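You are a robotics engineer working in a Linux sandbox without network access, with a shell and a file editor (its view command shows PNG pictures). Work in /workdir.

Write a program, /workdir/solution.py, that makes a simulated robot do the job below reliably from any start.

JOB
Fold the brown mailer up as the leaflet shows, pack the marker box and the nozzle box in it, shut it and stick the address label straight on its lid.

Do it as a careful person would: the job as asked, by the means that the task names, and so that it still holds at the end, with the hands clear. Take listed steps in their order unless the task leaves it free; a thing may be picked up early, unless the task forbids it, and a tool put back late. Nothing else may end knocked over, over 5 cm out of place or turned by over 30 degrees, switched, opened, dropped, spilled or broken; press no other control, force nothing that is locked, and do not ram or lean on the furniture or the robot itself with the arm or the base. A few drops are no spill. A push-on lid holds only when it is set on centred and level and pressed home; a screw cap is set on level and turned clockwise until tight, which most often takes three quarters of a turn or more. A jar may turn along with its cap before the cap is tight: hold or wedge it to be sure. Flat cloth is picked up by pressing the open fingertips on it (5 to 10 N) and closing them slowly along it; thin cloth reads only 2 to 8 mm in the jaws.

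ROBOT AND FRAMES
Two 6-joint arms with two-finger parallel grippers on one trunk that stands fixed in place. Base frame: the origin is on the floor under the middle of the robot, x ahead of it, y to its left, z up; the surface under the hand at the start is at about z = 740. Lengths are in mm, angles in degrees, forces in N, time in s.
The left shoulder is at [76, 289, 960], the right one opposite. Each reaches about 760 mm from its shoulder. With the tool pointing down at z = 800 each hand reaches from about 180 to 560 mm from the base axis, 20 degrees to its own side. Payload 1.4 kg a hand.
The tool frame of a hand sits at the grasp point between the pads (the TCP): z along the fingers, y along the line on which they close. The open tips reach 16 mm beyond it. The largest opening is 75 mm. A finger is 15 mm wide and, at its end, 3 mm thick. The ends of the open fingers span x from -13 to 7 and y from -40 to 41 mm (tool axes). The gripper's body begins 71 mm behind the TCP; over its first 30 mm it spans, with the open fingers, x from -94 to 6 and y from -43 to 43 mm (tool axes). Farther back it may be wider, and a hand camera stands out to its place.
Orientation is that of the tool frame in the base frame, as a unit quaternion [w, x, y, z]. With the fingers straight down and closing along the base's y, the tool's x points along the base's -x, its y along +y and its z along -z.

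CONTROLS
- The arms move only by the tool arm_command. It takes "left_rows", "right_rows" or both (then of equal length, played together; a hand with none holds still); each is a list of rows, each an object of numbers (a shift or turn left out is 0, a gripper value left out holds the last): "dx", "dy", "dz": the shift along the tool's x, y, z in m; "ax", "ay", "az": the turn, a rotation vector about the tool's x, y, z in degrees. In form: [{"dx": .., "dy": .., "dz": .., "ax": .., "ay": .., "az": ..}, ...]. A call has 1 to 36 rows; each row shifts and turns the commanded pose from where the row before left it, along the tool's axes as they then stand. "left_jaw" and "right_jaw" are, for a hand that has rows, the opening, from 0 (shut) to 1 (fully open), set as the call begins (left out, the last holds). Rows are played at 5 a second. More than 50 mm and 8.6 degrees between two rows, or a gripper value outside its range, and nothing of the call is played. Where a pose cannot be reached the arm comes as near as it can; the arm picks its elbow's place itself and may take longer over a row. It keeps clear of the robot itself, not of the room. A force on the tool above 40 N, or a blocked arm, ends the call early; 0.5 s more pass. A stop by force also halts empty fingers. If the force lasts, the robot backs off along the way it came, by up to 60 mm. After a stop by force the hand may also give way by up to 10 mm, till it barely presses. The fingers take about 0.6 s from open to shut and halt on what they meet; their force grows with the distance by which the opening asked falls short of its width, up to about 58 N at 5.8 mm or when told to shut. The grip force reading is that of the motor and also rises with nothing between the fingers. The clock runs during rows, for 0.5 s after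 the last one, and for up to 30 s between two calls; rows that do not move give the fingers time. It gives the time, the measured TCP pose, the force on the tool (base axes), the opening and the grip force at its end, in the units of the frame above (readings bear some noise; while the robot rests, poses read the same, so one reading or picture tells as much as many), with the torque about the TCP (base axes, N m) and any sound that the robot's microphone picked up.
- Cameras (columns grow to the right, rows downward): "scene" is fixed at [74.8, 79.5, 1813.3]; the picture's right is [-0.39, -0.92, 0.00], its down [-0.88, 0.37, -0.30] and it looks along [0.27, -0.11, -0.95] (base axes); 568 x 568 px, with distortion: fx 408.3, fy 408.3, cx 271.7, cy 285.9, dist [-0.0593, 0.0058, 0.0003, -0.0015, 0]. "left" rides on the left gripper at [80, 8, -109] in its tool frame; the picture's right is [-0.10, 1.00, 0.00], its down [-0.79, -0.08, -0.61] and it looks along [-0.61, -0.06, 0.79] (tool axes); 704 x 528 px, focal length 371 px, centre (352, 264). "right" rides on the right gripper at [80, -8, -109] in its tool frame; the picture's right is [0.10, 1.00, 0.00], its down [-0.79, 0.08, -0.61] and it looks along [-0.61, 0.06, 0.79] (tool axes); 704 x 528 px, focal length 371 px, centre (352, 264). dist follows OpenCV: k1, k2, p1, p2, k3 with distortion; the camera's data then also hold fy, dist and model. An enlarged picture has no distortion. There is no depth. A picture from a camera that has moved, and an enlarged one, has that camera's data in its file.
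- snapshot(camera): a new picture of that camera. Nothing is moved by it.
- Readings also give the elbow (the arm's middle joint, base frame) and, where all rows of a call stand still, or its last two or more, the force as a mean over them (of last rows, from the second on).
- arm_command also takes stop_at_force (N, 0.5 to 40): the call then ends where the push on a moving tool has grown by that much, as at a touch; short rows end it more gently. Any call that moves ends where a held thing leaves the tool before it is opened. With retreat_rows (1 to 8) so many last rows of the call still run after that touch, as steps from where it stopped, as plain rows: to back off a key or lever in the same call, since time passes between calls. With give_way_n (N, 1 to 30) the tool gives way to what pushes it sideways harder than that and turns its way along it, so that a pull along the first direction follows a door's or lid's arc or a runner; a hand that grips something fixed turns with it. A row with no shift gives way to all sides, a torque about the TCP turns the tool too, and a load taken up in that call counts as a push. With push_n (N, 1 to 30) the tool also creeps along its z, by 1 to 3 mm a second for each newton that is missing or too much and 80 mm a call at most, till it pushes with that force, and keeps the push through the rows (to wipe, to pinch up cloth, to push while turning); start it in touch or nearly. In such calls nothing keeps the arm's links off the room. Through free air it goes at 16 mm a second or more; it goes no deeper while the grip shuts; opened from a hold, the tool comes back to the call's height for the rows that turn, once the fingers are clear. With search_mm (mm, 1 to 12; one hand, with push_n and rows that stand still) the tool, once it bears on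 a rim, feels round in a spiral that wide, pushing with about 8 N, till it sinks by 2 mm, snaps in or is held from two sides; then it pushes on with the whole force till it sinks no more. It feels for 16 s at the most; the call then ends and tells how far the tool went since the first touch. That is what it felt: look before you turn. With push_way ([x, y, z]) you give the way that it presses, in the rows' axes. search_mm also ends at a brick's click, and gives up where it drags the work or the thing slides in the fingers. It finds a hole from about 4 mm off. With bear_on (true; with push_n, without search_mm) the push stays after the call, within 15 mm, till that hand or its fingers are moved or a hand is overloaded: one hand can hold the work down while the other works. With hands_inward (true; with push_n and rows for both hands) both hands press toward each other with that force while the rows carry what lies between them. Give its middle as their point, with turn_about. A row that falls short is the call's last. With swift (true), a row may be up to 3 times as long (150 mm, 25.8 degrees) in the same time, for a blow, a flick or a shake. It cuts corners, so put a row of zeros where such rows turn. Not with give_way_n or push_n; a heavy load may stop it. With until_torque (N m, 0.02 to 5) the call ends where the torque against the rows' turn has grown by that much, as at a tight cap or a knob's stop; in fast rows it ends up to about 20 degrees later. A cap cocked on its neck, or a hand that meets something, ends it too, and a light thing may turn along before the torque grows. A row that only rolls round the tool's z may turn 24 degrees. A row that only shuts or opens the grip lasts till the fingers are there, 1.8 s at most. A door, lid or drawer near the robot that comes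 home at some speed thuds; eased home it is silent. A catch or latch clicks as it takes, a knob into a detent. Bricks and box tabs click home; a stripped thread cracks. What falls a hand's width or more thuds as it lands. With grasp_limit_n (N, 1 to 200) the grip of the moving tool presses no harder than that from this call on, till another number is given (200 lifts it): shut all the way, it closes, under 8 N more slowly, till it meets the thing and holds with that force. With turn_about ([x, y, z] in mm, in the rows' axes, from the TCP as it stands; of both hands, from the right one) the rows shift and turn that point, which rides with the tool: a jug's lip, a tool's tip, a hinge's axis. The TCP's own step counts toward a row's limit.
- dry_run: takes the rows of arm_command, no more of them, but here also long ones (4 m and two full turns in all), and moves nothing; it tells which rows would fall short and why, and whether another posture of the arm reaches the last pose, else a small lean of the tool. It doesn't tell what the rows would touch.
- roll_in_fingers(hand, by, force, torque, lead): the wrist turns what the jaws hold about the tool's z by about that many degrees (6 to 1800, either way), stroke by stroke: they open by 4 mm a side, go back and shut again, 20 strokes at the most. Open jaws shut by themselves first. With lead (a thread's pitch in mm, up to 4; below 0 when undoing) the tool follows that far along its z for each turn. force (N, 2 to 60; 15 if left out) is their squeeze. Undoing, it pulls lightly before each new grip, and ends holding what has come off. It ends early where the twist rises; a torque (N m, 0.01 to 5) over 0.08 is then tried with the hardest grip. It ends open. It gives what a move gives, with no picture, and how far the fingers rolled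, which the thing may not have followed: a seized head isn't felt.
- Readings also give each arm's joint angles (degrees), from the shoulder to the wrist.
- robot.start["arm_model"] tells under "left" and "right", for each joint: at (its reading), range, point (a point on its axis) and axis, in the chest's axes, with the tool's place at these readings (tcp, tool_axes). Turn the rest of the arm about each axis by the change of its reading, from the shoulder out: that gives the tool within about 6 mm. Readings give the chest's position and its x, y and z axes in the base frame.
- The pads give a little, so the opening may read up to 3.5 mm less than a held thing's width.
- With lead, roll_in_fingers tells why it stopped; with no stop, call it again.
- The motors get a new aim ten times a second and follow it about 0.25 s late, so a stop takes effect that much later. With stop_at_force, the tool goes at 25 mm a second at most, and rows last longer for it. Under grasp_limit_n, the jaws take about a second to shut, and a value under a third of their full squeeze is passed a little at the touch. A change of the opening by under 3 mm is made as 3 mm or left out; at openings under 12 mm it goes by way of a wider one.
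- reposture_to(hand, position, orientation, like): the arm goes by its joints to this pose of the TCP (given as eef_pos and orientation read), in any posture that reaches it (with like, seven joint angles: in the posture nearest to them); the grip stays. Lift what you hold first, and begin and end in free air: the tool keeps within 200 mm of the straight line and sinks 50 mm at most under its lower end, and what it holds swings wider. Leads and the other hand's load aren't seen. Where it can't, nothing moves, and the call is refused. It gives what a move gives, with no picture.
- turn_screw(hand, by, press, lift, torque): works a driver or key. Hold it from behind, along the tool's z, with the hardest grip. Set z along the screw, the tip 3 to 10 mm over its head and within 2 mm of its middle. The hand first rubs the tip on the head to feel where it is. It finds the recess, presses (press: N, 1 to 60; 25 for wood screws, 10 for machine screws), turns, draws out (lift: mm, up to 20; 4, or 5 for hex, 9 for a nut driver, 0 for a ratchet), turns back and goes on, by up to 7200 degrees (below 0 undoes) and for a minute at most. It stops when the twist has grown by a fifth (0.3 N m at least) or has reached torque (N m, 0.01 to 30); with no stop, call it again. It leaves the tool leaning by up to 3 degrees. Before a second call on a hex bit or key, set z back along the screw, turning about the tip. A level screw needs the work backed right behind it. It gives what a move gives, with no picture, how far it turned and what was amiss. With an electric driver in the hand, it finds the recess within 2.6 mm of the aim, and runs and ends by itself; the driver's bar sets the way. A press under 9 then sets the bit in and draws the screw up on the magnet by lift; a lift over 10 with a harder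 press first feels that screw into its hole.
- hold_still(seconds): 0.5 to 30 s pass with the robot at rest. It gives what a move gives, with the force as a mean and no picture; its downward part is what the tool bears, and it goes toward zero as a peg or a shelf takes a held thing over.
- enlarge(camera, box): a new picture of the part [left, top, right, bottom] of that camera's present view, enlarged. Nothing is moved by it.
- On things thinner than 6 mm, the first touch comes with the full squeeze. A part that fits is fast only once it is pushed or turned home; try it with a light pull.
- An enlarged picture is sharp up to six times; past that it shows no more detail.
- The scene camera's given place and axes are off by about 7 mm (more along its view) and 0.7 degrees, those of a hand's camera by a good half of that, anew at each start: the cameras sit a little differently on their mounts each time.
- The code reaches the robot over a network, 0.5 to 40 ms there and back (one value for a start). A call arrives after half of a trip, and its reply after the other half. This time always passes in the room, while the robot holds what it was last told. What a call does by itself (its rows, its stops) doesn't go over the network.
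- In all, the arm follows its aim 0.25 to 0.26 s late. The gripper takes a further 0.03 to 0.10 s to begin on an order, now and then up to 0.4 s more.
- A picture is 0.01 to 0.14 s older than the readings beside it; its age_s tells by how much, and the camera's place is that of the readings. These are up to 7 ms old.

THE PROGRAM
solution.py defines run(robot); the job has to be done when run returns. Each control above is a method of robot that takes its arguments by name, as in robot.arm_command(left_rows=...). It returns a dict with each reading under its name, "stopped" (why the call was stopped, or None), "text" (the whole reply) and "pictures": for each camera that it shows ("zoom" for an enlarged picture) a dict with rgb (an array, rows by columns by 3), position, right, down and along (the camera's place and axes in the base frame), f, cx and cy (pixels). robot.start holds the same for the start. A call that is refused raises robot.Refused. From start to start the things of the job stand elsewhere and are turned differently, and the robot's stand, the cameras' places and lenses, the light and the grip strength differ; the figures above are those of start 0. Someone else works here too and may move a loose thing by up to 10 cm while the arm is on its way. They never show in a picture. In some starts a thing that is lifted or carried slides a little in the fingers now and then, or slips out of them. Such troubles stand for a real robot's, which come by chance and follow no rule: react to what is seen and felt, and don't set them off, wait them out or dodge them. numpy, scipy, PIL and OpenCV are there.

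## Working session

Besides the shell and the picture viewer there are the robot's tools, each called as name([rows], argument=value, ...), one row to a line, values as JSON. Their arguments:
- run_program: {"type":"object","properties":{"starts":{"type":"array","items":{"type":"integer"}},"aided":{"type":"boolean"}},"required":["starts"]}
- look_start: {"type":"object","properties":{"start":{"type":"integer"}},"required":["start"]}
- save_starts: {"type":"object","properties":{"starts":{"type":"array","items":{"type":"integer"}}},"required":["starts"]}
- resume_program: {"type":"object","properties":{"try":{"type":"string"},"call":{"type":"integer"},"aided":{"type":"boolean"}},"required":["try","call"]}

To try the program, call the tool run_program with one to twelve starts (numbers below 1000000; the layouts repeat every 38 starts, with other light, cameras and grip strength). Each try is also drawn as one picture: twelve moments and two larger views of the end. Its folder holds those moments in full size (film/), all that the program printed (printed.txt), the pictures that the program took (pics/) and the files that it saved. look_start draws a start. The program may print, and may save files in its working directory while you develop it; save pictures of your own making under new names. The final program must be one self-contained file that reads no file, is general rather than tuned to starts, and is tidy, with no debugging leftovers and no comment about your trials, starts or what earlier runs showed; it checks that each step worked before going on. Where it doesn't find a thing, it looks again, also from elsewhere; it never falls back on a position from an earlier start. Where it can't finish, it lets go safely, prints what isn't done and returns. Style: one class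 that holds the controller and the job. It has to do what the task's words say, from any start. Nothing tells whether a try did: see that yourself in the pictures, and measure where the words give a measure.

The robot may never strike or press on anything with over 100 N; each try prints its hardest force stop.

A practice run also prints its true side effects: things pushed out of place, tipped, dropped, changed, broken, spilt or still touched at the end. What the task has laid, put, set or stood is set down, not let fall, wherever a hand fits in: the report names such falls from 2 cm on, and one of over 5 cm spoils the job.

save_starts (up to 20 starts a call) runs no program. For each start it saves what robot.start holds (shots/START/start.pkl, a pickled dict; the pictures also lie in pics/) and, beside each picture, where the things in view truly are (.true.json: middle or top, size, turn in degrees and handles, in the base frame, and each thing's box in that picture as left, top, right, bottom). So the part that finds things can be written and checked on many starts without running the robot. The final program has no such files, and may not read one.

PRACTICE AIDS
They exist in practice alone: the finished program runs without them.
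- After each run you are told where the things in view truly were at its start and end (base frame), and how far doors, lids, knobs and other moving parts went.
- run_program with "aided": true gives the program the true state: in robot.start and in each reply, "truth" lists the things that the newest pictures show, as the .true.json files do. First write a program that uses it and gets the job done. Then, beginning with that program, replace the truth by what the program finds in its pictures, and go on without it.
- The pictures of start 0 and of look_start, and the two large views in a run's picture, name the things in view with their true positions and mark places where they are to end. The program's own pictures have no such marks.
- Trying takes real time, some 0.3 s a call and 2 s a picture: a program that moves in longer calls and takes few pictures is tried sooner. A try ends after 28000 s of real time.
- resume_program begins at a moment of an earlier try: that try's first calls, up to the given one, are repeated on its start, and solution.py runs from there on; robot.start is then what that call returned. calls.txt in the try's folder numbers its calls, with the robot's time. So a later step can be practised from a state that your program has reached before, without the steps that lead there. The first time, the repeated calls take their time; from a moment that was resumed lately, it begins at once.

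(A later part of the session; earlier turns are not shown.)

```bash
cd /workdir && cat w/ops.py
```

```text
from eye import *


class Ops(Eye):
    # ---- handling the mailer

    def finger(self, p, R, toward, jaw, force=O):
        """A waypoint that puts the pad of the finger on the side `toward` at p."""
        back = -np.sign(R[:, 1] @ toward) * R[:, 1] * jaw / 2
        return self.place(p + back, R, force, np.cross(-back, force))

    def verify(self):
        """Looks again with the hands close to the mailer, and gives up the move if the mailer has gone."""
        self.expect(self.look() < 20, 'the mailer has moved')

    def hold(self, h, p, jaw=75, lean=35, force=15, turn=0, against=O):
        """Presses the mailer down at p with both fingertips."""
        p, best = np.array([*p, 0.])[:3], (-99, np.eye(3))
        for more, round_by in ((0, 0), (9, 0), (15, -20), (0, -30), (-14, 0), (0, 30), (-14, -40), (15, -55)):
            out = heading((turn + round_by) * SIDE[h]) * SIDE[h]
            R = tilt(out, (-out, min(lean + more, 40)))
            low, high = (self.solve(h, self.M @ pose(P, R)) for P in (p, p + 35 * Z - 10 * out))
            room = -99 if low is None or high is None else min(
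                self.clearance(h, low, jaw, ['fingers']), 60 * (1.1 - yielding(self.arm[h], low, np.r_[-force * Z, O])[1]))
            best = (room, R) if room > best[0] + 4 else best
            if best[0] > 6:
                break
        R = best[1]
        self.travel(h, self.place(p + 35 * Z, R), jaw)
        self.verify()
        self.move(h, [self.place(p + 12 * Z, R)])
        self.settle(h, 2)
        self.move(h, [self.place(p + 5 * Z, R), self.place(p + 4 * Z, R, against - force * Z)], 12)

    def bear(self, h, G, force=O, high=0):
        """Sends a hand that holds the mailer to G, raised by `high` or bearing on the mailer with a force."""
        self.move(h, [self.place(G[:3, 3] + high * Z, G[:3, :3], force)], 8)

    def take(self, h, name, camera, lean):
        """Pinches an upright flap from above; gives the place and the orientation of the grip."""
        panel, F = PANELS[name], folded(np.eye(4), self.angles)[name]
        p = put(F, panel.hinge + (26 * panel.out + 86 * Y if 'ear' in name else 42 * panel.out + 45 * camera))
        across = np.eye(3) - np.outer(F[:3, 2], F[:3, 2])
        R = frame(across @ tilt(camera, (-camera, lean))[:, 2], across @ camera)
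        self.travel(h, self.place(p - 55 * R[:, 2], R), 28)
        self.verify()
        self.move(h, [self.place(p, R)], 10)
        self.settle(h, 1.5)
        self.pinch(h, name, 30)
        return p, R

    def release(self, h):
        self.grip(h, 24)
        self.lift(h, 55, -self.meant(h)[:3, 2])

    def carry(self, M, h, *handle):
        """Moves the mailer to M by a flap."""
        p, R = self.take(h, *handle)
        self.move(h, [self.place(p + Z, R)])
        self.where['mailer'] = M
        self.move(h, [self.place(p + Z, R)], 12, 3)
        self.settle(h, 2)
        self.release(h)

    def drag(self, M, h, turn):
        """Shifts the mailer to M under two fingertips, in short pulls that let no force build up."""
        shut = self.angles['lid'] > 80
        self.hold(h, (0, 0, 63 * shut), 60, 12, 7, turn)
        G, pressed, friction = self.meant(h), self.at(h), 3.
        for _ in range(30):
            way = put(inv(self.M), M[:3, 3])
            if np.linalg.norm(way) < 4:
                break
            self.where['mailer'] = self.M @ pose(way * min(1, 14 / np.linalg.norm(way)))
            self.bear(h, G, friction * unit(way) - 7 * Z)
            behind = (pressed - self.at(h))[:3, 3] * [1, 1, 0] * (not self.dry)
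            self.where['mailer'], friction = self.M @ pose(-behind), np.clip(friction + .1 * behind @ unit(way), 1, 8)
        self.bear(h, G, -7 * Z)
        self.lift(h)

    def peel(self, h, holder, push=7.5, jaw=32):
        """Raises a flat back ear by the friction of one pad on its edge, far enough for it to stay off the table."""
        g, u, name, top = OTHER[h], SIDE[h] * X, f'{h} back ear', 44
        hinge = 89.9 * u + 82 * Y + .5 * Z

        def way(a, inward=0, up=0, out=0, high=0, leaning=None):
            R = tilt(-Y, (Y, 10), (-u, 8 + max(0, (leaning or a) - 14) * .55))
            G = self.finger(hinge + swung(u, a, 52.1 + out) + high * Z, R, u, jaw)[0]
            return G, self.place(O, R, swung(u, a, -inward, up))[1]

        self.travel(h, way(0, out=8, high=30), jaw)
        self.hold(g, *holder, against=u * push / 4)
        self.verify()
        self.move(h, [way(0, out=5, high=7)], 6)
        self.settle(h)
        self.move(h, [way(0, 0, -2, 3), way(0, 0, -4, 3)], 4)
        self.move(h, [way(0, 5, -4), way(0, push, -4)], 4, firm=True)
        for angles in ((0, 1, 2, 4, 7, 10, 13), (15, 17, 19), (22, 25, 28), (33, 38, top)):
            self.move(h, [way(a, push * (1 - max(0, a - 24) / 60), push / 4 * min(1, (a + 1) / 14)) for a in angles], 4)
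            self.expect(self.lag(h) @ swung(u, angles[-1], 1) < 18, f'the {h} hand slipped off the {name}')
        self.wait(4)
        self.move(h, [way(top * .7, 4, 1, leaning=top)] + [way(top * .45, out=out, high=high, leaning=top) for out, high in ((0, 0), (15, 0), (15, 35))], 8)
        self.angles[name] = 22.

    def prise(self, h, lean):
        """Slips a finger under the flat front wall while the other hand lifts the blank by an ear, then bends the wall up."""
        g, u, top, force = OTHER[h], SIDE[h] * X, 66, 4.

        def way(a, up=0, off=O):
            R = tilt(u, (-u, 15), (Y, np.interp(a, (20, top), (44, 24))))
            p = 34 * u - 56.4 * Y + swung(-Y, a, 64.8) + 19 * R[:, 2] + off
            return self.finger(p, R, -Y, self.jaw[h], swung(-Y, a, -.3 * up, up))

        self.jaw[h] = 75
        self.travel(h, way(17, off=40 * Z - 26 * Y))
        p, R = self.take(g, f'{g} back ear', -Y, lean)
        self.move(h, [way(17, off=4 * Z - 26 * Y)], 10)
        self.move(g, [self.place(p + 50 * Z, rot(X * -3) @ R)], 8)
        self.move(h, [way(17)], 6)
        self.settle(h, 1.5)
        for high in (24, 16, 9, 3):
            if self.lag(g)[2] > -6:
                self.move(g, [self.place(p + high * Z, R)], 6)
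        self.release(g)
        self.hold(g, -28 * u + 5 * Y, 36, 35, 16, 10)
        for a in np.linspace(24, top, 5):
            self.move(h, [way(a, force)], 5)
            force = np.clip(force + .15 * self.lag(h) @ swung(-Y, a, 0, 1), 1, 9)
        self.wait(5)
        self.move(h, [way(48, force / 2), way(30), way(30, off=-22 * Y), way(30, off=50 * Z - 22 * Y)], 8)
        self.angles['front wall'] = 33.

    def fold(self, h, name, along, length, camera, holder, side, force):
        """Pushes a raised flap over as far as it goes, so that it springs back to about upright."""
        u, rest, top = PANELS[name].out, np.clip(self.angles[name], 12, 70), 145
        hinge = PANELS[name].hinge + along

        def way(a, inward=0, up=0, off=O):
            p = hinge + swung(u, a, length) + swung(u, max(a, 65), -13, -4)
            p[2] = max(p[2], 2.5 + 6 * np.sin(np.radians(side)))
            return self.place(p + off, tilt(camera, (-camera, side), (-u, np.interp(a, (30, 90), (20, 30)))), swung(u, a, -inward, up))

        self.travel(h, way(rest, off=14 * u + 30 * Z), 0)
        if holder:
            self.hold(OTHER[h], *holder)
        self.verify()
        self.move(h, [way(rest, off=12 * u)], 8)
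        self.settle(h, 1.5)
        self.move(h, [way(rest), way(rest, 3 * (rest < 40))] +
                  [way(a, np.interp(a, (20, 60), (force, 0)), .8 * force) for a in np.arange(rest + 4, 60, 8)], 5)
        for a in np.linspace(72, top, 6):
            self.move(h, [way(a, 0, force)], 6)
            force = np.clip(force + .15 * self.lag(h) @ swung(u, a, 0, 1), 1, 12)
        self.wait(8)
        self.angles[name] = 83. if self.lag(h) @ swung(u, top, 0, 1) < 7.5 else 68.
        self.move(h, [way(top - 75 * t, 0, force * (1 - t)) for t in (.2, .4, .6, .8, 1)] + [way(top - 75, off=8 * u + 40 * Z)], 10)

    def front_wall(self, h):
        u = SIDE[h] * X
        self.fold(h, 'front wall', 68 * u, 64.8, u, (35 * Y - 15 * u, 16, 40, 16, 20), 25, 4.5)

    def back_ear(self, h):
        name, holder = f'{h} back ear', (45 * Y, 75, 25, 15, 0)
        if self.angles[name] < 14:
            self.peel(h, holder)
            holder = None
        self.fold(h, name, 84 * Y, 52.1, -Y, holder, 12, 2.5)

    def front_ear(self, side, h):
        """Pinches an ear of the upright front wall from above and twists it in."""
        g, name = SIDE[side], f'{side} front ear'
        rest = np.clip(self.angles[name], 0, 70)
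        skew = max(0, 20 - rest)

        def way(ear, wall=86, high=0, skew=0):
            up = swung(-Y, wall, 1)
            p = np.array([g * 89.9, -56.4, MID]) + up * (38 + high) + rot(up * g * ear) @ X * g * 28
            return self.place(p, frame(-up, rot(up * g * (ear + skew)) @ X * -g))

        self.hold(OTHER[h], (-SIDE[h] * 165, 5), force=15)
        self.travel(h, way(rest, self.angles['front wall'], 50, skew), 32)
        self.verify()
        self.move(h, [way(rest, self.angles['front wall'], 0, skew)], 10)
        self.settle(h, 1.5)
        self.pinch(h, name, 25)
        self.move(h, [way(a) for a in np.linspace(rest + skew, 150, 14)], turn=5)
        self.wait(8)
        self.move(h, [way(a) for a in (135, 120, 105, 90, 85)])
        self.grip(h, 25)
        self.move(h, [way(85, high=55)])
        self.angles[name] = 85.

    def pinch(self, h, name, limit=200, least=1.):
        self.expect(self.grip(h, 0, limit) > least, f'the {h} hand missed the {name}')

    def swing(self, h, keep=False):
        """Turns the back wall up by an ear, as far as the wrist goes. Unless it is kept, it is let spring back."""
        g, name, rest = SIDE[h], f'{h} back ear', np.clip(self.angles['back wall'], 0, 88)
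        slant = 42 if keep else min(rest, 42)
        top = 48 + slant

        def way(b, press=0, high=0):
            F = folded(np.eye(4), {'back wall': b, name: self.angles[name]})[name]
            z, x = F[:3, :3] @ heading(slant * g) * -g, F[:3, :3] @ rot(Z * slant * g) @ -Y
            p = put(F, [g * (89.9 + 22), 56.4 + 26, MID]) - z * high
            return self.place(p, frame(z, x), -press * Z, X * press * (56.6 + p[1]))

        self.travel(h, way(rest, high=55), 26)
        self.verify()
        self.move(h, [way(rest)], 10)
        self.settle(h, 1.5)
        self.pinch(h, name)
        self.move(h, [way(b, min(3, .2 * (b - rest)) if rest < 5 else 2 * (b - rest) / (top - rest)) for b in np.linspace(rest, top, 10)[1:]], turn=3)
        self.angles['back wall'] = top
        if not keep:
            self.wait(8)
            self.angles['back wall'] = end = max(rest, .65 * (top - 13))
            self.move(h, [way(b, 2 * (b - end) / (top - end)) for b in np.linspace(top, end, 5)[1:]], turn=4)
            self.grip(h, 26)
            self.move(h, [way(end, high=55)])

    def back_wall(self, h):
        """Creases the back wall, stroke by stroke, till it stays well up."""
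        self.hold(OTHER[h], (-30 * SIDE[h], -10), 50, 30, 15)
        for _ in range(5):
            if self.angles['back wall'] < 39:
                self.swing(h)
                self.look('back wall')

    def side_wall(self, h):
        """Locks a side wall. The other hand holds the back wall up by its ear, or the mailer by the wall that is locked."""
        g = OTHER[h]
        if g in self.locked:
            self.travel(g, self.astride(g, 90), 34)
            self.verify()
            self.move(g, [self.astride(g, 45), self.astride(g, 22)], 10)
            self.settle(g, 2)
            self.pinch(g, f'{g} wall', least=4)
        else:
            self.swing(g, True)
        self.roll(h, 28 if g in self.locked else 36)

    def astride(self, h, z, press=0):
        """A waypoint with the fingers on both sides of a rolled wall, and the palm on its top when z is low."""
        R = tilt(-Y, (Y, 46))
        return self.place(90 * SIDE[h] * X + 28 * Y + z * Z, R, -press * Z, np.cross(R @ [6, 0, -87], -press * Z))

    def roll(self, h, high, jaw=50):
        """Raises a side wall, rolls it over the ears and presses its tabs home, while the other hand holds the mailer."""
        g = OTHER[h]
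        u, held = SIDE[h] * X, self.meant(g)
        hinge = 93.2 * u + MID * Z

        def way(p, lean, force=O, jaw=jaw, side=38, y=6):
            return self.finger(p + y * Y, tilt(-Y, (Y, side), (-u, lean)), -u, jaw, force)

        def rising(a, force=1.5, off=O, jaw=jaw):
            lean = np.interp(a, (10, 60), (30, 20))
            p = hinge + swung(u, a, 135) + swung(u, max(a, 85 - lean), -np.interp(a, (20, 90), (17, 28)), -4)
            return way(p + off, lean, swung(u, a, 0, force), jaw, np.interp(a, (10, 70), (8, 38)), np.interp(a, (15, 60), (20, 6)))

        self.travel(h, rising(9, 0, 20 * u + 35 * Z, 0), 0)
        self.bear(g, held, high=high)
        self.move(h, [rising(9, 0, 15 * u, 0)], 8)
        self.settle(h, 1.5)
        self.move(h, [rising(9, 0, jaw=0), rising(18, 1, jaw=0)], 6)
        self.bear(g, held, -8 * Z)
        self.move(h, [rising(a, jaw=0) for a in np.linspace(24, 60, 6)], 8)
        for width in np.linspace(14, jaw, 3):
            self.jaw[h] = width
            self.move(h, [rising(60, jaw=width)] * 2, 8)
        self.move(h, [rising(a) for a in (70, 80, 90)], 8)
        top = hinge + 65 * Z - 3 * u
        self.move(h, [way(top + swung(u, a, 42, -4), 20, swung(u, a, 0, 3)) for a in (105, 130, 155, 180)] +
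                  [way(hinge - 45 * u + z * Z, lean, -3 * Z, side=side, y=y) for z, lean, side, y in ((50, 12, 40, 10), (36, 6, 43, 16), (26, 3, 46, 22))], 8)
        self.jaw[h] = 13
        self.move(h, [self.astride(h, 26)] * 2, 4, grasp_limit_n=200)
        self.heard = ''
        for press in (14, 18, 22):
            self.move(h, [self.astride(h, 16, 3), self.astride(h, 14, press)], 5)
            self.grip(h, 0, 35)
            self.grip(h, 17)
            if self.heard.count('click') >= 2:
                break
        self.move(h, [self.astride(h, 20)], 8)
        self.expect('click' in self.heard, f'the {h} wall did not click home')
        self.locked += (h,)
        self.angles.update({f'{h} {name}': 90. for name in ('outer wall', 'wall top', 'inner wall', 'front ear', 'back ear')})
        self.angles.update({'front wall': 90., 'back wall': 90.})
```

```bash
cd /workdir && cat w/lid.py; cat w/job.py
```

```text
from ops import *


class Lid(Ops):
    def grasp(self, name, end, lean, skew, side, high=0):
        """A pose with the fingers on the long sides of a box."""
        camera = rot(Z * skew) @ self.where[name][:3, 0] * end
        R = tilt(camera, (-camera, lean), (np.cross(Z, camera), side))
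        return pose(self.where[name][:3, 3] + (high - 4 + abs(side) / 3) * Z, R)

    def pack(self, name, h, grip):
        """Takes a box by its long sides and lays it in the mailer, on what is there already."""
        self.travel(h, (self.grasp(name, *grip, 80), FREE), 75)
        self.locate(name, [h])
        source, above = self.where[name], self.grasp(name, *grip, 45)
        self.move(h, [(self.grasp(name, *grip, 25), FREE)])
        self.settle(h, 1.5)
        self.move(h, [(self.grasp(name, *grip), FREE)], 8)
        self.pinch(h, name, 20, 38)
        try:
            self.stow(name, h, above, rot(X * 7) @ rot(Z * 90 * (1 - SIDE[h] * grip[0])))
        except RuntimeError:
            self.where[name] = source
            if self.reading[h + '_width'] > 38 and not self.dry:
                self.travel(h, (above, FREE))
                self.move(h, [(self.grasp(name, *grip, 2), FREE)], 8)
            raise
        self.locate(name, [h])
        corners = put(inv(self.M), corners_of(self.parts(name)))
        self.expect((np.abs(corners[:, :2] - [0, 3]) < [80, 49]).all(), f'the {name} does not lie in the middle of the mailer')
        del self.where[name]
        self.packed += (name,)

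    def stow(self, name, h, above, R):
        """Carries the box in the hand over the side wall and sets it down."""
        held, floor = inv(self.where[name]) @ self.tool(h), 2 * MID + 20 * len(self.packed)
        over = 190 * SIDE[h] * X - 20 * Y + 95 * Z

        def way(p, press=0):
            G = pose(p, R) @ held
            return self.place(G[:3, 3], G[:3, :3], -press * Z)

        self.move(h, [(above, FREE), way(over)])
        self.look()
        self.move(h, [way(over), way([0, -12, 95])])
        self.expect(self.reading[h + '_width'] > 38, f'the {name} has slipped out')
        held = self.in_hand(h, name, held)
        self.move(h, [way([0, -12, 90])])
        self.settle(h, 1.5)
        self.move(h, [way([0, -2, floor + 24]), way([0, -2, floor + 12], 2)], 8)
        self.grip(h, min(75, self.reading[h + '_width'] + 12))
        self.move(h, [way([0, -14, 95])], 10)
        self.where[name] = self.M @ pose([0, -2, floor + 10])

    def wing(self, h):
        """Pushes a wing of the upright lid round from behind as far as it goes, while the other hand holds the tray down."""
        u, name = SIDE[h] * X, f'{h} wing'
        rest = np.clip(self.angles[name], 0, 75)

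        def way(a, push=0, off=0, high=0):
            along, behind = rot(-SIDE[h] * a * Z) @ u, rot(-SIDE[h] * a * Z) @ Y
            p = 82.3 * u + (56.4 - 1.5 * push * behind[1]) * Y + (112 + high) * Z + 40 * along + (6 + off) * behind
            R = tilt(heading(-90 - 20 * SIDE[h]), (Y, np.interp(a, (0, 75, 150), (-10, 10, 46))), (-u, 52))
            return self.place(p, R, -push * behind)

        self.hold(OTHER[h], -10 * u - 5 * Y + 43 * Z, 0, 35, 15, -68)
        self.travel(h, way(rest, off=16, high=20), 0)
        self.verify()
        self.move(h, [way(rest, off=10)], 8)
        self.settle(h, 1.5)
        self.move(h, [way(rest, 1)] + [way(a, 3 if 50 < a < 120 else 4) for a in np.linspace(rest + 10, 155, 11)], 6)
        self.wait(8)
        self.move(h, [way(a, 4 * (a - 80) / 75) for a in (140, 120, 100, 80)] + [way(80, off=20)], 10)
        self.angles[name] = 90.

    def crease(self, h, top=75):
        """Pinches the tuck flap and turns it forward."""
        u, rest = SIDE[h] * X, np.clip(self.angles['tuck flap'], 0, 30)

        def way(t, back=0, press=0):
            F = folded(np.eye(4), {'back wall': 90, 'tuck flap': t})['tuck flap']
            R = F[:3, :3] @ frame(rot(Z * -SIDE[h] * 35) @ -Y, u)
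            return self.place(put(F, 40 * u + (231 + 18) * Y + MID * Z) - back * R[:, 2], R, press * (-Z - .3 * Y))

        self.travel(h, way(rest, 60), 36)
        self.verify()
        self.move(h, [way(rest, 50)])
        self.settle(h, 1.5)
        self.move(h, [way(rest)], 10)
        self.pinch(h, 'tuck flap', 30)
        self.move(h, [way(t, 0, 6) for t in np.linspace(rest, top, 9)], turn=4)
        self.wait(8)
        self.angles['tuck flap'] = rest = .65 * (top - 13)
        self.move(h, [way(t, 0, 6 * (t - rest) / (top - rest)) for t in np.linspace(top, rest, 4)[1:]])
        self.grip(h, 26)
        self.move(h, [way(rest, 60)])

    def shut(self, h):
        """Combs the tuck flap down, takes it and the lid between the fingers, steers it behind the front wall and presses the lid home."""
        u, rest = SIDE[h] * X, self.angles['tuck flap']

        def comb(t, push=0, high=0):
            lid = np.interp(t, (25, 65, 90, 125), (0, 6, 6, 0))
            F = folded(np.eye(4), {'back wall': 90, 'lid': lid, 'tuck flap': t})['tuck flap']
            R = tilt(u, (-u, 30), (Y, np.interp(t, (37, 125), (12, 0))))
            return self.finger(put(F, 20 * u + (231 + 44) * Y) + high * Z, R, -Y, 66, push * F[:3, 2])

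        def corner(lid, press, lean, depth=36):
            F = folded(np.eye(4), {'back wall': 90, 'lid': lid})['lid']
            R = tilt(u, (-u, np.interp(lid, (0, 60), (30, 15))), (Y, lean))
            return self.finger(put(F, 20 * u + (231 - depth) * Y), R, Y, self.jaw[h], np.interp(lid, (0, 15, 25), (0, 1.5, 0)) * F[:3, 2] - press * Z)

        self.travel(h, comb(rest, high=25), 66)
        self.verify()
        self.move(h, [comb(rest, high=22)])
        self.settle(h, 1.5)
        self.move(h, [comb(rest)] + [comb(t, np.interp(t, (rest, 100), (0, 3.5))) for t in np.linspace(rest, 115, 7)[1:]], 8)
        self.jaw[h] = 38
        self.move(h, [corner(0, 4, -8)], 6, grasp_limit_n=200)
        self.move(h, [corner(a, np.interp(a, (15, 30, 50), (5, 3, 2)), .65 * a - 8) for a in (8, 16, 25, 36, 48, 60, 70)], 15, 8)
        for a, self.jaw[h], lean in ((74, 42, 32), (76, 50, 24), (78, 60, 16), (80, 72, 10)):
            self.move(h, [corner(a, 3.5, lean, 32)], 15, 8)
        self.move(h, [corner(a, press, 6, 28) for a, press in ((86, 4), (90, 8), (90, 14))], 5)
        self.wait(8)
        self.lift(h, 50)
        self.angles.update({'lid': 90., 'tuck flap': 90.})

    def label(self, end, lean):
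        if not self.peeled:
            self.take_label('right', end, lean)
        self.lay_label('right', end, lean - 9)

    def take_label(self, h, end, lean):
        """Peels the label off its feeder by its free end."""
        def way(y, z):
            return self.where['label'] @ pose(y * Y + z * Z + swung(Y, lean, self.jaw[h] / 2), tilt(end * X, (Y, lean))), FREE

        self.jaw[h] = 40
        self.travel(h, way(-60, 40))
        self.locate('label', ['scene', h])
        self.move(h, [way(-53, 5), way(-46, -14)], 10)
        self.settle(h)
        self.move(h, [way(-30, -14), way(-29, 2), way(-21, 4)], 3)
        for self.jaw[h] in (27, 14):
            self.move(h, [way(-21, 4)], 4)
        self.jaw[h] = 0
        self.move(h, [way(-21, 4)] * 4, 2, grasp_limit_n=6)
        self.pinch(h, 'label', 6, .2)
        self.move(h, [way(.23 * n - 21, .64 * n) for n in (20, 35, 50, 64)] + [way(-6, 80), way(-30, 110)], 4)
        self.expect(self.reading[h + '_width'] > .2, 'the label has slipped out')
        self.peeled = end, lean

    def lay_label(self, h, end, lean):
        """Rolls the label onto the lid, far end first, while the other hand presses that end on; then dabs all of it down."""
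        g, R = OTHER[h], tilt(end * X, (Y, lean))

        def way(n, high=0, back=0):
            return self.place(np.array([22, .34 * n - 23 - back, 66.5 + .75 * n + high]) + swung(Y, lean, self.jaw[h] / 2), R)

        def dab(x, y, high, force=0):
            return self.place([22 + x, y, 68 + high], tilt(-SIDE[h] * X, (SIDE[h] * X, 28)), -force * Z)

        self.travel(h, way(67, 55))
        self.travel(g, dab(-20, 28, 85), 0)
        self.verify()
        self.move(h, [way(67, 45), way(67, 12)], 8)
        self.settle(h)
        self.move(h, [way(n) for n in (64, 45, 25, 8)], 4)
        self.move(g, [dab(0, 25, 12)])
        self.settle(g)
        self.move(g, [dab(0, 25, 2), dab(0, 25, 0, 8)], 6)
        self.jaw[h], self.peeled = 14, None
        self.move(h, [way(8)] * 2)
        self.move(h, [way(8, 3, 50), way(8, 50, 50)], 5)
        self.labelled = True
        self.park(h)
        self.move(g, [dab(0, 25, 14)], 8)
        self.jaw[g] = 12
        for y in (27, 0, -27):
            for x in (-13, 13):
                self.move(g, [dab(x, y, 14), dab(x, y, 2), dab(x, y, 0, 8), dab(x, y, 2), dab(x, y, 14)], 8)
from lid import *


class Job(Lid):
    # ---- the job

    def room(self, M, points):
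        """Free room round these points of the mailer, were it to stand at M."""
        P = put(M, points)
        return min(put(M, PANELS['bottom'].corners)[:, 0].min() - self.table[0] - 5, *(box_gap(P, 0, (F, np.maximum(half, 10))) for F, half in self.obstacles(['mailer'])))

    def handles(self):
        """The flaps by which the mailer can be carried, each with a side for the hand's camera."""
        if self.angles['lid'] > 45:
            return []
        ears = [(f'{h} back ear', -Y) for h in HANDS if self.angles[f'{h} back ear'] > 70 and self.angles['back wall'] < 10]
        return [('front wall', u) for u in (X, -X) if self.angles['front wall'] > 70] + ears

    def shifts(self, M):
        """The ways in which a hand could bring the mailer to M."""
        hands = ['left'] if self.peeled else sorted(HANDS, key=lambda h: SIDE[h] * (M + self.M)[1, 3])
        ways = [('carry', M, h, *handle, lean) for lean in (10, 30, 42) for h in hands for handle in self.handles()]
        ways = ways or [('drag', M, h, turn) for h in hands for turn in (-50, -90, 0)]
        return (way for way in ways if self.rehearse(self.M, (), *way) > 0)

    def leeway(self, M, ways, later=()):
        """The room for the best of these ways with the mailer at M, but no more than there is for the best of the later ones."""
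        rooms = []
        for action, *arguments in ways:
            rooms.append(self.rehearse(M, {'label': ('label', 'feeder'), 'pack': (*BOXES, 'board')}.get(action, ()), action, *arguments))
        return min(max(rooms), self.leeway(M @ pose(-20 * Y), later)) if later and max(rooms) > -5 else max(rooms)

    def arrange(self, ways, later=()):
        """The first of these ways that is open where the mailer stands; else a way to bring it to where one is."""
        points = rims_of(bodies('mailer', np.eye(4), self.angles))[0, ::2]
        here, best = self.room(self.M, points), (0, None)
        for way in ways * bool(here > -5):
            if self.leeway(self.M, [way], later) > -5 * self.shifted:
                return way
        yaws = range(-125, -49, 5) if self.handles() else [yaw_of(self.M)]
        spots = [(x, y, yaw) for x in range(335, 491, 15) for y in range(-240, 121, 15) for yaw in yaws]
        spots.sort(key=lambda p: np.linalg.norm((np.array(p) - (395, 0, -90)) * (1.5, .6, 4)))
        tried = np.zeros((1, 3))
        for spot in spots:
            if np.linalg.norm((tried - spot) * (1, .6, 3), axis=1).min() < 16 + len(tried) / 5:
                continue
            M = flat(*spot)
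            room = self.room(M, points)
            if room > best[0]:
                tried = np.r_[tried, [spot]]
                if min(self.room(between(self.M, M, t), points) for t in np.linspace(0, 1, 9)) > min(0, here) - 6:
                    room = min(room, self.leeway(M, ways, later))
                    if room > best[0] and (way := next(self.shifts(M), None)):
                        best = room, way
            if best[0] > 10 - len(tried) / 6 and best[1] or len(tried) > 100:
                break
        self.expect(best[1] or later, 'there is no place for the mailer')
        return best[1] or self.arrange(ways)

    def packings(self, name):
        """The ways to pack a box, the squarest grips first."""
        grips = [(end, lean, skew, side) for end in (1, -1) for lean in (10, 20, 0, 30, 40) for skew in (0, 14, -14, 25, -25) for side in (0, 12, -12)]
        grips.sort(key=lambda grip: abs(grip[1] - 12) + 2 * abs(grip[2]) + 4 * abs(grip[3]))
        ways = (('pack', name, h, grip) for grip in grips for h in HANDS
                if all(self.solve(h, self.grasp(name, *grip, high)) is not None for high in (0, 70)))
        return list(islice(ways, 4))

    def labellings(self):
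        grips = [self.peeled] if self.peeled else [(end, lean) for lean in (55, 46) for end in (1, -1)]
        return [('label', *grip) for grip in grips]

    def withdraw(self):
        """Lets go, draws the hands back along their fingers and parks them."""
        for h in sorted(HANDS, key=lambda h: np.linalg.norm(self.load[h])):
            if self.clearance(h, self.goal[h], self.jaw[h]) < 10:
                if self.jaw[h] == 0 and self.reading[h + '_width'] > .2 and not self.peeled:
                    self.grip(h, min(75, self.reading[h + '_width'] + 14))
                back, home = -self.meant(h)[:3, 2], unit(put(inv(self.M), self.arm[h].points[1]) - self.meant(h)[:3, 3])
                ways = (way for way in unit([back + .5 * Z, Z, Z + home, home]) if self.rehearse(self.M, (), 'lift', h, 60, way) > -99)
                for way in islice(ways, 1):
                    self.lift(h, 60, way)
        for h in sorted(HANDS, key=lambda h: -self.tool(h)[2, 3]):
            self.park(h)

    def steps(self):
        """The steps that are not done: the name of each, the hinges that it turns, and the ways to do it."""
        angle, both = self.angles, ('right', 'left')
        if not self.locked:
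            if ears := [h for h in both if angle[f'{h} back ear'] < 72]:
                yield f'fold the {ears[0]} back ear', [f'{h} back ear' for h in ears], [('back_ear', h) for h in ears]
            if angle['front wall'] < 20:
                yield 'prise up the front wall', ['front wall'], [('prise', h, lean) for lean in (10, 28) for h in both]
            if angle['front wall'] < 72:
                yield 'raise the front wall', ['front wall'], [('front_wall', h) for h in both]
            for h in both:
                if angle[f'{h} front ear'] < 72:
                    yield f'fold the {h} front ear', [f'{h} front ear', 'front wall'], [('front_ear', h, g) for g in (h, OTHER[h])]
            if angle['back wall'] < 38:
                yield 'raise the back wall', ['back wall'], [('back_wall', h) for h in both]
        for count in range(len(self.locked), 2):
            hinges = [f'{h} {name}' for h in HANDS if h not in self.locked for name in ('outer wall', 'wall top', 'inner wall')]
            yield f"lock the {('first', 'second')[count]} side wall", ['back wall'] + hinges, [('side_wall', h) for h in HANDS if h not in self.locked]
        for name in BOXES:
            if name not in self.packed:
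                yield f'pack the {name}', [], self.packings(name)
        if angle['lid'] < 84:
            for h in both:
                if angle[f'{h} wing'] < 80:
                    yield f'fold the {h} wing', [f'{h} wing'], [('wing', h)]
            if angle['tuck flap'] < 25:
                yield 'crease the tuck flap', ['tuck flap'], [('crease', h) for h in both]
            yield 'shut the lid', ['lid'], [('shut', h) for h in both]
        if not self.labelled:
            yield 'stick the label on', [], self.labellings()

    def prepare(self):
        for h in HANDS:
            self.park(h)
        self.discover('mailer', 'leaflet')
        for h in HANDS:
            self.park(h)
        self.calibrate()
        self.discover('leaflet', 'label', *BOXES, 'board', least=2)
        self.where['feeder'] = self.where['label']

    def refind(self, name):
        """Looks all over the table for a box or the label that is not where it was."""
        self.discover(name, least=1)
        if name == 'label':
            self.where['feeder'] = self.where['label']
            return
        M = self.where[name]
        on = [(np.abs(put(inv(F), M[:3, 3])[:2]) < half).all() for F, half in ((self.M, (85, 55)), (self.where['board'], (110, 85)))]
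        M[2, 3] = TABLE + 10 + (2 * MID + 20 * len(self.packed) if on[0] else 8 * on[1])

    def step(self, name, hinges, ways):
        """Tries a step, or what has to go before it. Tells what was tried."""
        action, arguments, lost = None, (), None
        try:
            self.expect(ways, 'it is out of reach')
            action, *arguments = self.arrange(ways, self.labellings() if ways[0][0] == 'shut' else ())
            getattr(self, action)(*arguments)
        except RuntimeError as trouble:
            print(f'Trouble while trying to {name}: {trouble}.')
            lost = arguments[0] if action == 'pack' else 'label' if action == 'label' and not (self.peeled or self.labelled) else None
        self.shifted = action in ('carry', 'drag')
        self.withdraw()
        self.look(*arguments[2:3] if action == 'carry' else () if action == 'drag' else hinges)
        if lost:
            self.refind(lost)
        return action

    def work(self):
        tries = []
        while step := next(self.steps(), None):
            tries.append((step[0], self.step(*step)))
            if tries.count(tries[-1]) > 4:
                return
```

```bash
cd /workdir && cat w/eye.py
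```

```text
from ctl import *


class Eye(Ctl):
    # ---- seeing

    def view(self, camera, picture):
        """A picture with its camera's pose on what carries it, and that carrier's joint readings."""
        U, _, V = np.linalg.svd(np.c_[picture['right'], picture['down'], picture['along']])
        given, fixed = pose(picture['position'], U @ V), camera == 'scene'
        view = SimpleNamespace(camera=camera, rgb=picture['rgb'], f=picture['f'], centre=np.array([picture['cx'], picture['cy']]),
                               seat=given if fixed else inv(self.read(camera)) @ given, q=None if fixed else self.joints(camera))
        view.C = self.eye(view, view.q)
        return view

    def eye(self, view, q):
        """The true pose of a view's camera when its arm reads q."""
        error = self.mount[view.camera]
        seat = pose(view.seat[:3, 3] + error[:3], rot(error[3:]) @ view.seat[:3, :3])
        return seat if q is None else self.tool(view.camera, q) @ seat

    def hide(self, view, names=()):
        """Marks what the arms and the named things cover in a view, and with these things all that lies off the table."""
        view.hidden = silhouette(view.rgb.shape[:2], self.parts(*names), lambda P: project(view, P)[0])
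        view.hidden = cv2.dilate(view.hidden, np.ones((9, 9), 'u1'))
        if names:
            v, u = np.indices(view.hidden.shape, 'f4')
            dx, dz = ((u - view.centre[0]) * row[0] + (v - view.centre[1]) * row[1] + view.f * row[2] for row in view.C[[0, 2]])
            x = view.C[0, 3] + dx * (TABLE - view.C[2, 3]) / np.minimum(dz, -1)
            view.hidden[(x < self.table[0]) | (x > self.table[1])] = 1
        for h in HANDS:
            centres, radii = self.spheres(h, self.joints(h), self.reading[h + '_width'])
            for u, scale, r in zip(*project(view, centres), radii):
                if scale * r < .45 * view.f:
                    cv2.circle(view.hidden, u.round().astype(int).tolist(), int(scale * (1.2 * r + 4)), 1, -1)
        return view

    def shoot(self, camera, points=None, names=()):
        """A new picture; that of the scene camera is enlarged to the points."""
        if camera != 'scene':
            return self.hide(self.view(camera, self.call('snapshot', camera=camera)['pictures'][camera]), names)
        u, size = project(self.lens[camera], points)[0], len(self.lens[camera].rgb)
        half = np.clip(np.ptp(u, axis=0).max() / 2 + 12, 45, size / 2)
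        middle = np.clip((u.min(0) + u.max(0)) / 2, half, size - half)
        return self.hide(self.view(camera, self.call('enlarge', camera=camera, box=[*map(float, middle - half), *map(float, middle + half)])['pictures']['zoom']), names)

    def views(self, name, cameras=('scene', *HANDS), margin=25):
        """New pictures from those cameras that have the thing in sight."""
        parts, views = self.parts(name), []
        others = [n for n in self.where if n != name] if name == 'mailer' else []
        for camera in cameras:
            lens = SimpleNamespace(**vars(self.lens[camera]))
            lens.C = self.eye(lens, None if camera == 'scene' else self.joints(camera))
            if len(self.contour(self.hide(lens, others), parts)[0]) > 15:
                points = corners_of(parts)
                views.append(self.shoot(camera, np.r_[points + margin, points - margin, points + margin * (X - Y), points - margin * (X - Y)], others))
        return views

    def contour(self, view, parts):
        """The rim points (level, index) that bound a thing's silhouette in a view, and the way out of it at each."""
        P, along = rims_of(parts), np.concatenate([body.along @ F[:3, :3].T for F, body in parts])
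        out = unit(np.cross(along, P[0] - view.C[:3, 3]) + 1e-9)
        out = np.array([-out, out]) * np.where((out * (P[1] - P[0])).sum(-1) < 0, -1, 1)[:, None]
        u, scale = project(view, P)
        mask = silhouette(view.rgb.shape[:2], parts, lambda Q: project(view, Q)[0]) | view.hidden
        clear = (sample(view.hidden, u, 1) == 0) & (scale < view.f / 30)
        for far in (.3, 3):
            clear &= sample(mask, project(view, P + out * (far + 1.5 / scale)[..., None])[0], 1) == 0
        level, index = np.nonzero(clear)
        return level, index, out[level, index]

    def fit(self, views, name, M, spread, hinges=None, reaches=(14, 9, 6, 4, 2.5, 2), wobble=1.):
        """Moves a thing's model, within `spread` and the hinges' spreads, till its silhouette meets the pictures' edges.
        Each view may be turned a little as well, since no camera is quite where it is thought to be."""
        hinges = hinges or {}
        images, count = [likeness(view.rgb, name) for view in views], 6 + len(hinges)
        prior = np.r_[spread, list(hinges.values()), np.repeat([wobble * (.03 if view.camera == 'scene' else .3) for view in views], 3)] ** -2.

        def state(x):
            return M @ nudge(x), {**self.angles, **{n: self.angles[n] + d for n, d in zip(hinges, x[6:])}}

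        x = np.zeros(len(prior))
        for reach in reaches:
            parts = bodies(name, *state(x))
            P = rims_of(parts)
            slopes = np.array([(rims_of(bodies(name, *state(x + .05 * e))) - P) / .05 for e in np.eye(len(x))[:count]])
            J, misses, shown = [np.zeros((0, len(x)))], [np.zeros(0)], 0
            for k, view, image in zip(range(count, len(x), 3), views, images):
                level, index, out = self.contour(view, parts)
                rays = P[level, index] - view.C[:3, 3]
                points = view.C[:3, 3] + rays @ rot(x[k:k + 3]).T
                steps = np.maximum(reach / 14, .4 / project(view, points)[1])[:, None] * np.arange(-17, 18)
                u = project(view, points[:, None] + out[:, None] * steps[..., None])[0]
                values, covered = np.cumsum(sample(image, u), 1), np.cumsum(sample(view.hidden, u, 1), 1)
                edges = (2 * values[:, 4:-4] - values[:, :-8] - values[:, 8:]) / 4 * (covered[:, 8:] == covered[:, :-8])
                peak = np.clip((edges * (1 - np.linspace(-.6, .6, edges.shape[1]) ** 2)).argmax(1), 1, edges.shape[1] - 2)
                a, b, c = (edges[np.arange(len(peak)), peak + i] for i in (-1, 0, 1))
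                miss = (peak - 12.5 + np.clip((a - c) / (2 * (a - 2 * b + c) - 1e-6), -1, 1)) * steps[:, 18]
                rows = np.zeros((len(index), len(x)))
                rows[:, :count], rows[:, k:k + 3] = (slopes[:, level, index] * out).sum(-1).T, np.radians(np.cross(rays, out))
                J.append(rows[b > .14])
                misses.append(miss[b > .14])
                shown += len(index)
            J, misses, d = np.concatenate(J), np.concatenate(misses), np.zeros(len(x))
            for _ in range(5):
                rest = misses - J @ d
                weight = 1 / (1 + (rest / max(.9, reach / 4)) ** 2) / 6
                known = J.T @ (J * weight[:, None]) + np.diag(prior)
                d = np.linalg.solve(known, J.T @ (weight * misses) - prior * x)
            x = x + d
        met = np.sum(np.abs(rest) < 1.8)
        return SimpleNamespace(M=state(x)[0], angles=state(x)[1], met=met, share=met / max(shown, 1), cov=np.linalg.inv(known)[:6, :6])

    def search(self, views, name, middle, span, yaws, z=None, cell=4, whole=True):
        """The pose within `span` of `middle` where a thing's silhouette stands out best in the pictures."""
        z = (TABLE if name == 'mailer' else SHAPES[name][0]) if z is None else z
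        size = np.linalg.norm(corners_of(bodies(name, np.eye(4), self.angles)), axis=1).max()
        k, (m, n) = int(1.15 * size / cell) + 8, (np.ones(2) * span / cell).astype(int)
        grid = np.stack(np.meshgrid(np.arange(-m - k, m + k + 1) * cell + middle[0], np.arange(-n - k, n + k + 1) * cell + middle[1], z, indexing='ij'), -1)[:, :, 0]
        tops = []
        for view in views:
            u = project(view, grid)[0]
            seen = (sample(view.hidden, u, 1) == 0).astype('f4')
            tops.append((seen, seen * sample(likeness(view.rgb, name, whole), u)))
        best = []
        for yaw in yaws:
            sums, parts = np.zeros((2, 2, 2 * m + 1, 2 * n + 1)), bodies(name, flat(*middle[:2], yaw, z), self.angles)
            for view, top in zip(views, tops):
                eye = view.C[:3, 3]
                inside = silhouette((2 * k + 1,) * 2, parts, lambda P: ((eye + (P - eye) * (eye[2] - z) / np.maximum(eye[2] - P[:, 2:], 20))[:, 1::-1] - middle[1::-1]) / cell + k)
                ring = cv2.dilate(inside, np.ones((9, 9), 'u1')) - inside
                sums += [[cv2.matchTemplate(image, (mask / max(mask.sum(), 1)).astype('f4'), cv2.TM_CCORR) for image in top] for mask in (inside, ring)]
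            means = sums[:, 1] / (sums[:, 0] + 1e-3)
            score = (means[0] - means[1]) * np.sqrt(np.clip(sums[:, 0].min(0) / .8, 0, 1))
            i, j = np.unravel_index(score.argmax(), score.shape)
            best.append((score[i, j], middle[0] + (i - m) * cell, middle[1] + (j - n) * cell, yaw))
        score, *found = max(best)
        return flat(*found, z), score

    def vantages(self, h, point, count, far=(190, 340)):
        """Postures, as unlike each other as may be, in which the hand's camera looks at the point."""
        q = self.random.uniform([-95, -10, 20, -50, 50, -108], [95, 100, 150, 80, 130, 108], (60000, 6))
        tools = self.tool(h, q)
        seen = np.einsum('nji,nj->ni', tools[:, :3, :3], point - tools[:, :3, 3])
        Q = put(inv(self.lens[h].seat), seen)
        q = q[(tools[:, 2, 2] < -.6) & (Q[:, 2] > far[0]) & (Q[:, 2] < far[1]) & (np.abs(Q[:, 0]) < .4 * Q[:, 2]) &
              (np.abs(Q[:, 1] / Q[:, 2] + .28) < .22) & (np.abs(tools[:, 1, 3] - point[1]) < 200) &
              (tools[:, 2, :3] @ self.lens[h].seat[:3, 3] + tools[:, 2, 3] > point[2] + 175)]
        q = q[self.clearance(h, q, 75) > 45]
        chosen = []
        while len(chosen) < min(count, len(q)):
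            apart = [np.linalg.norm((q - p) * [1, 1, 1, 1, 1.5, .7], axis=1) for p in chosen or [q.mean(0)]]
            chosen.append(q[np.min(apart, 0).argmax() if chosen else apart[0].argmin()])
        return sorted(chosen, key=lambda p: p[5])

    def find(self, views, name, middle=(450, 0), span=(280, 620), z=None):
        """Searches the pictures for a thing and fits it there; None if nothing looks like it."""
        cell, least = {'mailer': (6, .35), 'leaflet': (6, .33), 'board': (4, .3), 'label': (3, .6)}.get(name, (3, .22))
        yaws = np.arange(*{'mailer': (-180, 180), 'leaflet': (-120, -59)}.get(name, (-180, 0)), 6)
        M, score = self.search(views, name, np.array(middle), np.array(span), yaws, z, cell, False)
        M, near = self.search(views, name, M[:3, 3], 10 * cell, yaws, z, cell)
        if max(score, near * (name not in BOXES)) < least:
            return None
        M = self.search(views, name, M[:3, 3], 5 * cell, yaw_of(M) + np.arange(-6, 7, 2), z, cell)[0]
        return self.fit(views, name, M, [12, 12, .01, .01, .01, 5], reaches=(12, 8, 5, 3, 2)).M

    def discover(self, *names, least=0):
        """Finds things on the table. The hands look from at least so many more places, and from others while any is missing."""
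        views = [self.shoot('scene', np.array([(x, y, TABLE) for x in (150, 750) for y in (-620, 620)]))] + [self.shoot(h) for h in HANDS]
        missing = list(names)
        for count, (h, x, y) in enumerate(((None, 0, 0), ('left', 460, 340), ('right', 480, -390), ('left', 380, 120), ('right', 380, -150),
                                           ('left', 350, 420), ('right', 350, -480))):
            for q in self.vantages(h, np.array([x, y, TABLE + 40]), 1, (300, 440)) if h else ():
                self.travel(h, (self.tool(h, q), FREE), 75)
                views.append(self.shoot(h))
                self.park(h)
            for name in list(missing) * (count >= least):
                near = {'mailer': ((400, -40), (210, 350)), 'leaflet': ((620, 0), (240, 620)),
                        'board': (self.where.get(BOXES[0], np.eye(4))[:2, 3], (140, 140))}
                M = self.find(views, name, *near.get(name, ()))
                if M is not None:
                    self.where[name] = M
                    missing.remove(name)
            if not missing:
                return
        raise RuntimeError(f"cannot find the {' or the '.join(missing)}")

    def scan(self, views, M, hinge):
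        """The angle of a hinge at which the mailer's silhouette best covers the brown in the pictures."""
        angles = np.arange(0, 121, 4)
        gains = -np.abs(angles - self.angles[hinge]) * 2.
        for view in views:
            worth = (np.clip(likeness(view.rgb, 'mailer'), 0, 1) - .5) * (view.hidden == 0) / project(view, M[:3, 3])[1] ** 2
            for i, angle in enumerate(angles):
                parts = bodies('mailer', M, {**self.angles, hinge: angle})
                gains[i] += worth[silhouette(worth.shape, parts, lambda P: project(view, P)[0]) > 0].sum()
        return float(angles[gains.argmax()])

    def match(self, views, M, hinges):
        """Fits the mailer from M on: first its place, then the angles of the named hinges as well."""
        spread, before = [8, 8, .01, .01, .01, 3], self.angles
        fit = self.fit(views, 'mailer', M, spread)
        if hinges:
            self.angles = dict(before)
            for hinge in hinges:
                self.angles[hinge] = self.scan(views, fit.M, hinge)
            fit = self.fit(views, 'mailer', fit.M, spread, dict.fromkeys(hinges, 5))
        self.angles = before
        return fit

    def look(self, *hinges):
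        """Finds the mailer anew, with the angles of the named hinges. Tells how far it lies from where it was thought to be."""
        if self.dry:
            return 0
        before = self.M
        fit = self.match(self.views('mailer'), before, hinges)
        if fit.share < .65:
            views = self.views('mailer', margin=120)
            moved = self.match(views, self.search(views, 'mailer', before[:3, 3], 140, yaw_of(before) + np.arange(-40, 41, 4))[0], hinges)
            fit = moved if moved.share > fit.share + .1 else fit
        self.where['mailer'], self.angles = flat(*fit.M[:2, 3], yaw_of(fit.M)), fit.angles
        far, turn = gap(before, self.M)
        return far + 2 * turn

    def locate(self, name, cameras):
        """Finds a small thing anew near its last place, and gives up the move if it has gone."""
        if not self.dry:
            before = self.where[name]
            M = self.find(self.views(name, cameras, 40), name, before[:2, 3], (45, 45), before[2, 3])
            self.expect(M is not None, f'the {name} is not where it was')
            self.where[name] = M = M if M[:3, 0] @ before[:3, 0] > 0 else M @ flat(0, 0, 180, 0)
            self.expect(gap(M, before)[0] < 25 and gap(M, before)[1] < 20, f'the {name} has moved')

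    def in_hand(self, h, name, held):
        """Where the hand holds a box, in the box's frame; `held` is where it took it."""
        if self.dry:
            return held
        self.where[name] = self.tool(h) @ inv(held)
        fit = self.fit([self.shoot(h)], name, self.where[name], [8, 3, 4, 4, 8, 8], reaches=(12, 8, 5, 3, 2))
        return inv(fit.M) @ self.tool(h) if fit.share > .5 else held

    def fingertips(self, h, views):
        """Pixels of the open fingers' ends, which are dark in all of the hand's pictures."""
        red, lens = np.max([view.rgb[..., 0] for view in views], 0).astype('f4'), SimpleNamespace(**vars(self.lens[h]))
        lens.C, found = lens.seat, []
        for u, v in project(lens, FINGER_ENDS)[0].astype(int):
            patch = cv2.resize(red[v - 40:v + 50, u - 40:u + 40], None, fx=4, fy=4, interpolation=cv2.INTER_CUBIC)
            dark = patch < (np.percentile(patch[:80], 30) + np.percentile(patch[-100:], 15)) / 2
            _, labels, sizes, _ = cv2.connectedComponentsWithStats(cv2.morphologyEx(dark.astype('u1'), cv2.MORPH_OPEN, np.ones((9, 9), 'u1')))
            rows, columns = np.nonzero(labels == 1 + sizes[1:, 4].argmax())
            found.append([u - 40.5 + (columns[rows < rows.min() + 12].mean() + .5) / 4, v - 40.5 + rows.min() / 4])
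        return np.array(found)

    def adjust(self, sights, ends):
        """Solves for the errors of joints, trunk and cameras that make all sights of the flat blank agree."""
        spread = np.r_[np.tile([1, 1, 1, 2, 2.5, 2.5, 3, 3, 3, .3, .3, .3], 2), 10, 10, 8, .5, .5, 1, 5, .5, 1, 30, 30, 10]
        start, trunk = self.M, pose([0, 0, 900])
        weights = [np.linalg.inv(np.linalg.cholesky(cov / 4 + np.diag([.7] * 3 + [.17] * 3) ** 2 * (view.camera != 'scene'))) for view, _, cov in sights]

        def misses(x):
            errors = x * spread
            for i, h in enumerate(HANDS):
                self.offset[h], self.mount[h] = errors[12 * i:12 * i + 6], errors[12 * i + 6:12 * i + 12]
            self.mount['scene'], self.stand = errors[24:30], trunk @ nudge(np.r_[0, 0, errors[30:33], 0]) @ inv(trunk)
            self.where['mailer'], out = start @ flat(*errors[33:], 0), [x]
            for (view, seen, _), weight in zip(sights, weights):
                E = inv(self.eye(view, view.q) @ seen) @ self.M
                out.append(weight @ np.r_[E[:3, 3], np.degrees(cv2.Rodrigues(E[:3, :3])[0][:, 0])])
            for h in HANDS:
                lens = SimpleNamespace(**{**vars(self.lens[h]), 'C': self.eye(self.lens[h], None)})
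                out.append((project(lens, FINGER_ENDS)[0] - ends[h]).ravel() / .8)
            return np.concatenate(out)

        x = np.zeros(36)
        for scale in (100, 10, 4, 3, 3):
            rest = misses(x)
            J = np.array([misses(x + 1e-3 * e) - rest for e in np.eye(36)]).T * 1e3
            weight = np.r_[np.ones(36), 1 / (1 + (rest[36:] / scale) ** 2)]
            x -= np.linalg.solve(J.T @ (J * weight[:, None]), J.T @ (weight * rest))
        return misses(x)

    def calibrate(self):
        """Looks at the flat blank from many postures to learn where the hands and cameras truly are."""
        for _ in range(3):
            views = self.views('mailer', ['scene'])
            for h in HANDS:
                for q in self.vantages(h, self.M[:3, 3], 9):
                    self.travel(h, (self.tool(h, q), FREE), 75)
                    views.append(self.shoot(h, names=['leaflet', 'board']))
                self.park(h)
            if self.solve_errors(views + self.views('mailer', ['scene'])):
                return
            self.discover('mailer')
        raise RuntimeError('the pictures of the blank do not agree')

    def solve_errors(self, views):
        """Calibrates from pictures of the flat blank and finds the table's edge; false if the blank moved between them."""
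        ends = {h: self.fingertips(h, [view for view in views if view.camera == h]) for h in HANDS}
        for reaches in ((24, 16, 10, 6, 4, 2.5, 2), (8, 5, 3, 2, 2)):
            sights = []
            for view in views:
                view.C, M = self.eye(view, view.q), self.M
                if reaches[0] > 10:
                    M = self.search([view], 'mailer', M[:3, 3], 42, yaw_of(M) + np.arange(-6, 7, 3), cell=6)[0]
                fit = self.fit([view], 'mailer', M, [30, 30, 20, 4, 4, 4], reaches=reaches, wobble=.01)
                if fit.share > .6 and fit.met > 30:
                    sights.append((view, inv(view.C) @ fit.M, fit.cov))
            misses = self.adjust(sights, ends)[36:-8].reshape(-1, 6)
        good = [view.camera for (view, _, _), miss in zip(sights, misses) if np.linalg.norm(miss) < 8]
        ahead = np.arange(160, 1100, 3.)
        grid, sums = np.array([[(x, y, TABLE) for y in range(-300, 301, 10)] for x in ahead]), np.zeros((2, len(ahead)))
        for view in views:
            view.C = self.eye(view, view.q)
            u = project(view, grid)[0]
            seen = sample(view.hidden | silhouette(view.hidden.shape, self.parts('mailer'), lambda P: project(view, P)[0]), u, 1) == 0
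            sums += (seen * (sample(likeness(view.rgb, 'mailer'), u) > .45)).sum(1), seen.sum(1)
        off = ahead[sums[0] > .5 * sums[1] + 5]
        self.table = off[off < self.M[0, 3] - 100].max(initial=160), off[off > self.M[0, 3] + 250].min(initial=1100)
        return min(map(good.count, HANDS)) >= 5 and good.count('scene') == 2
```

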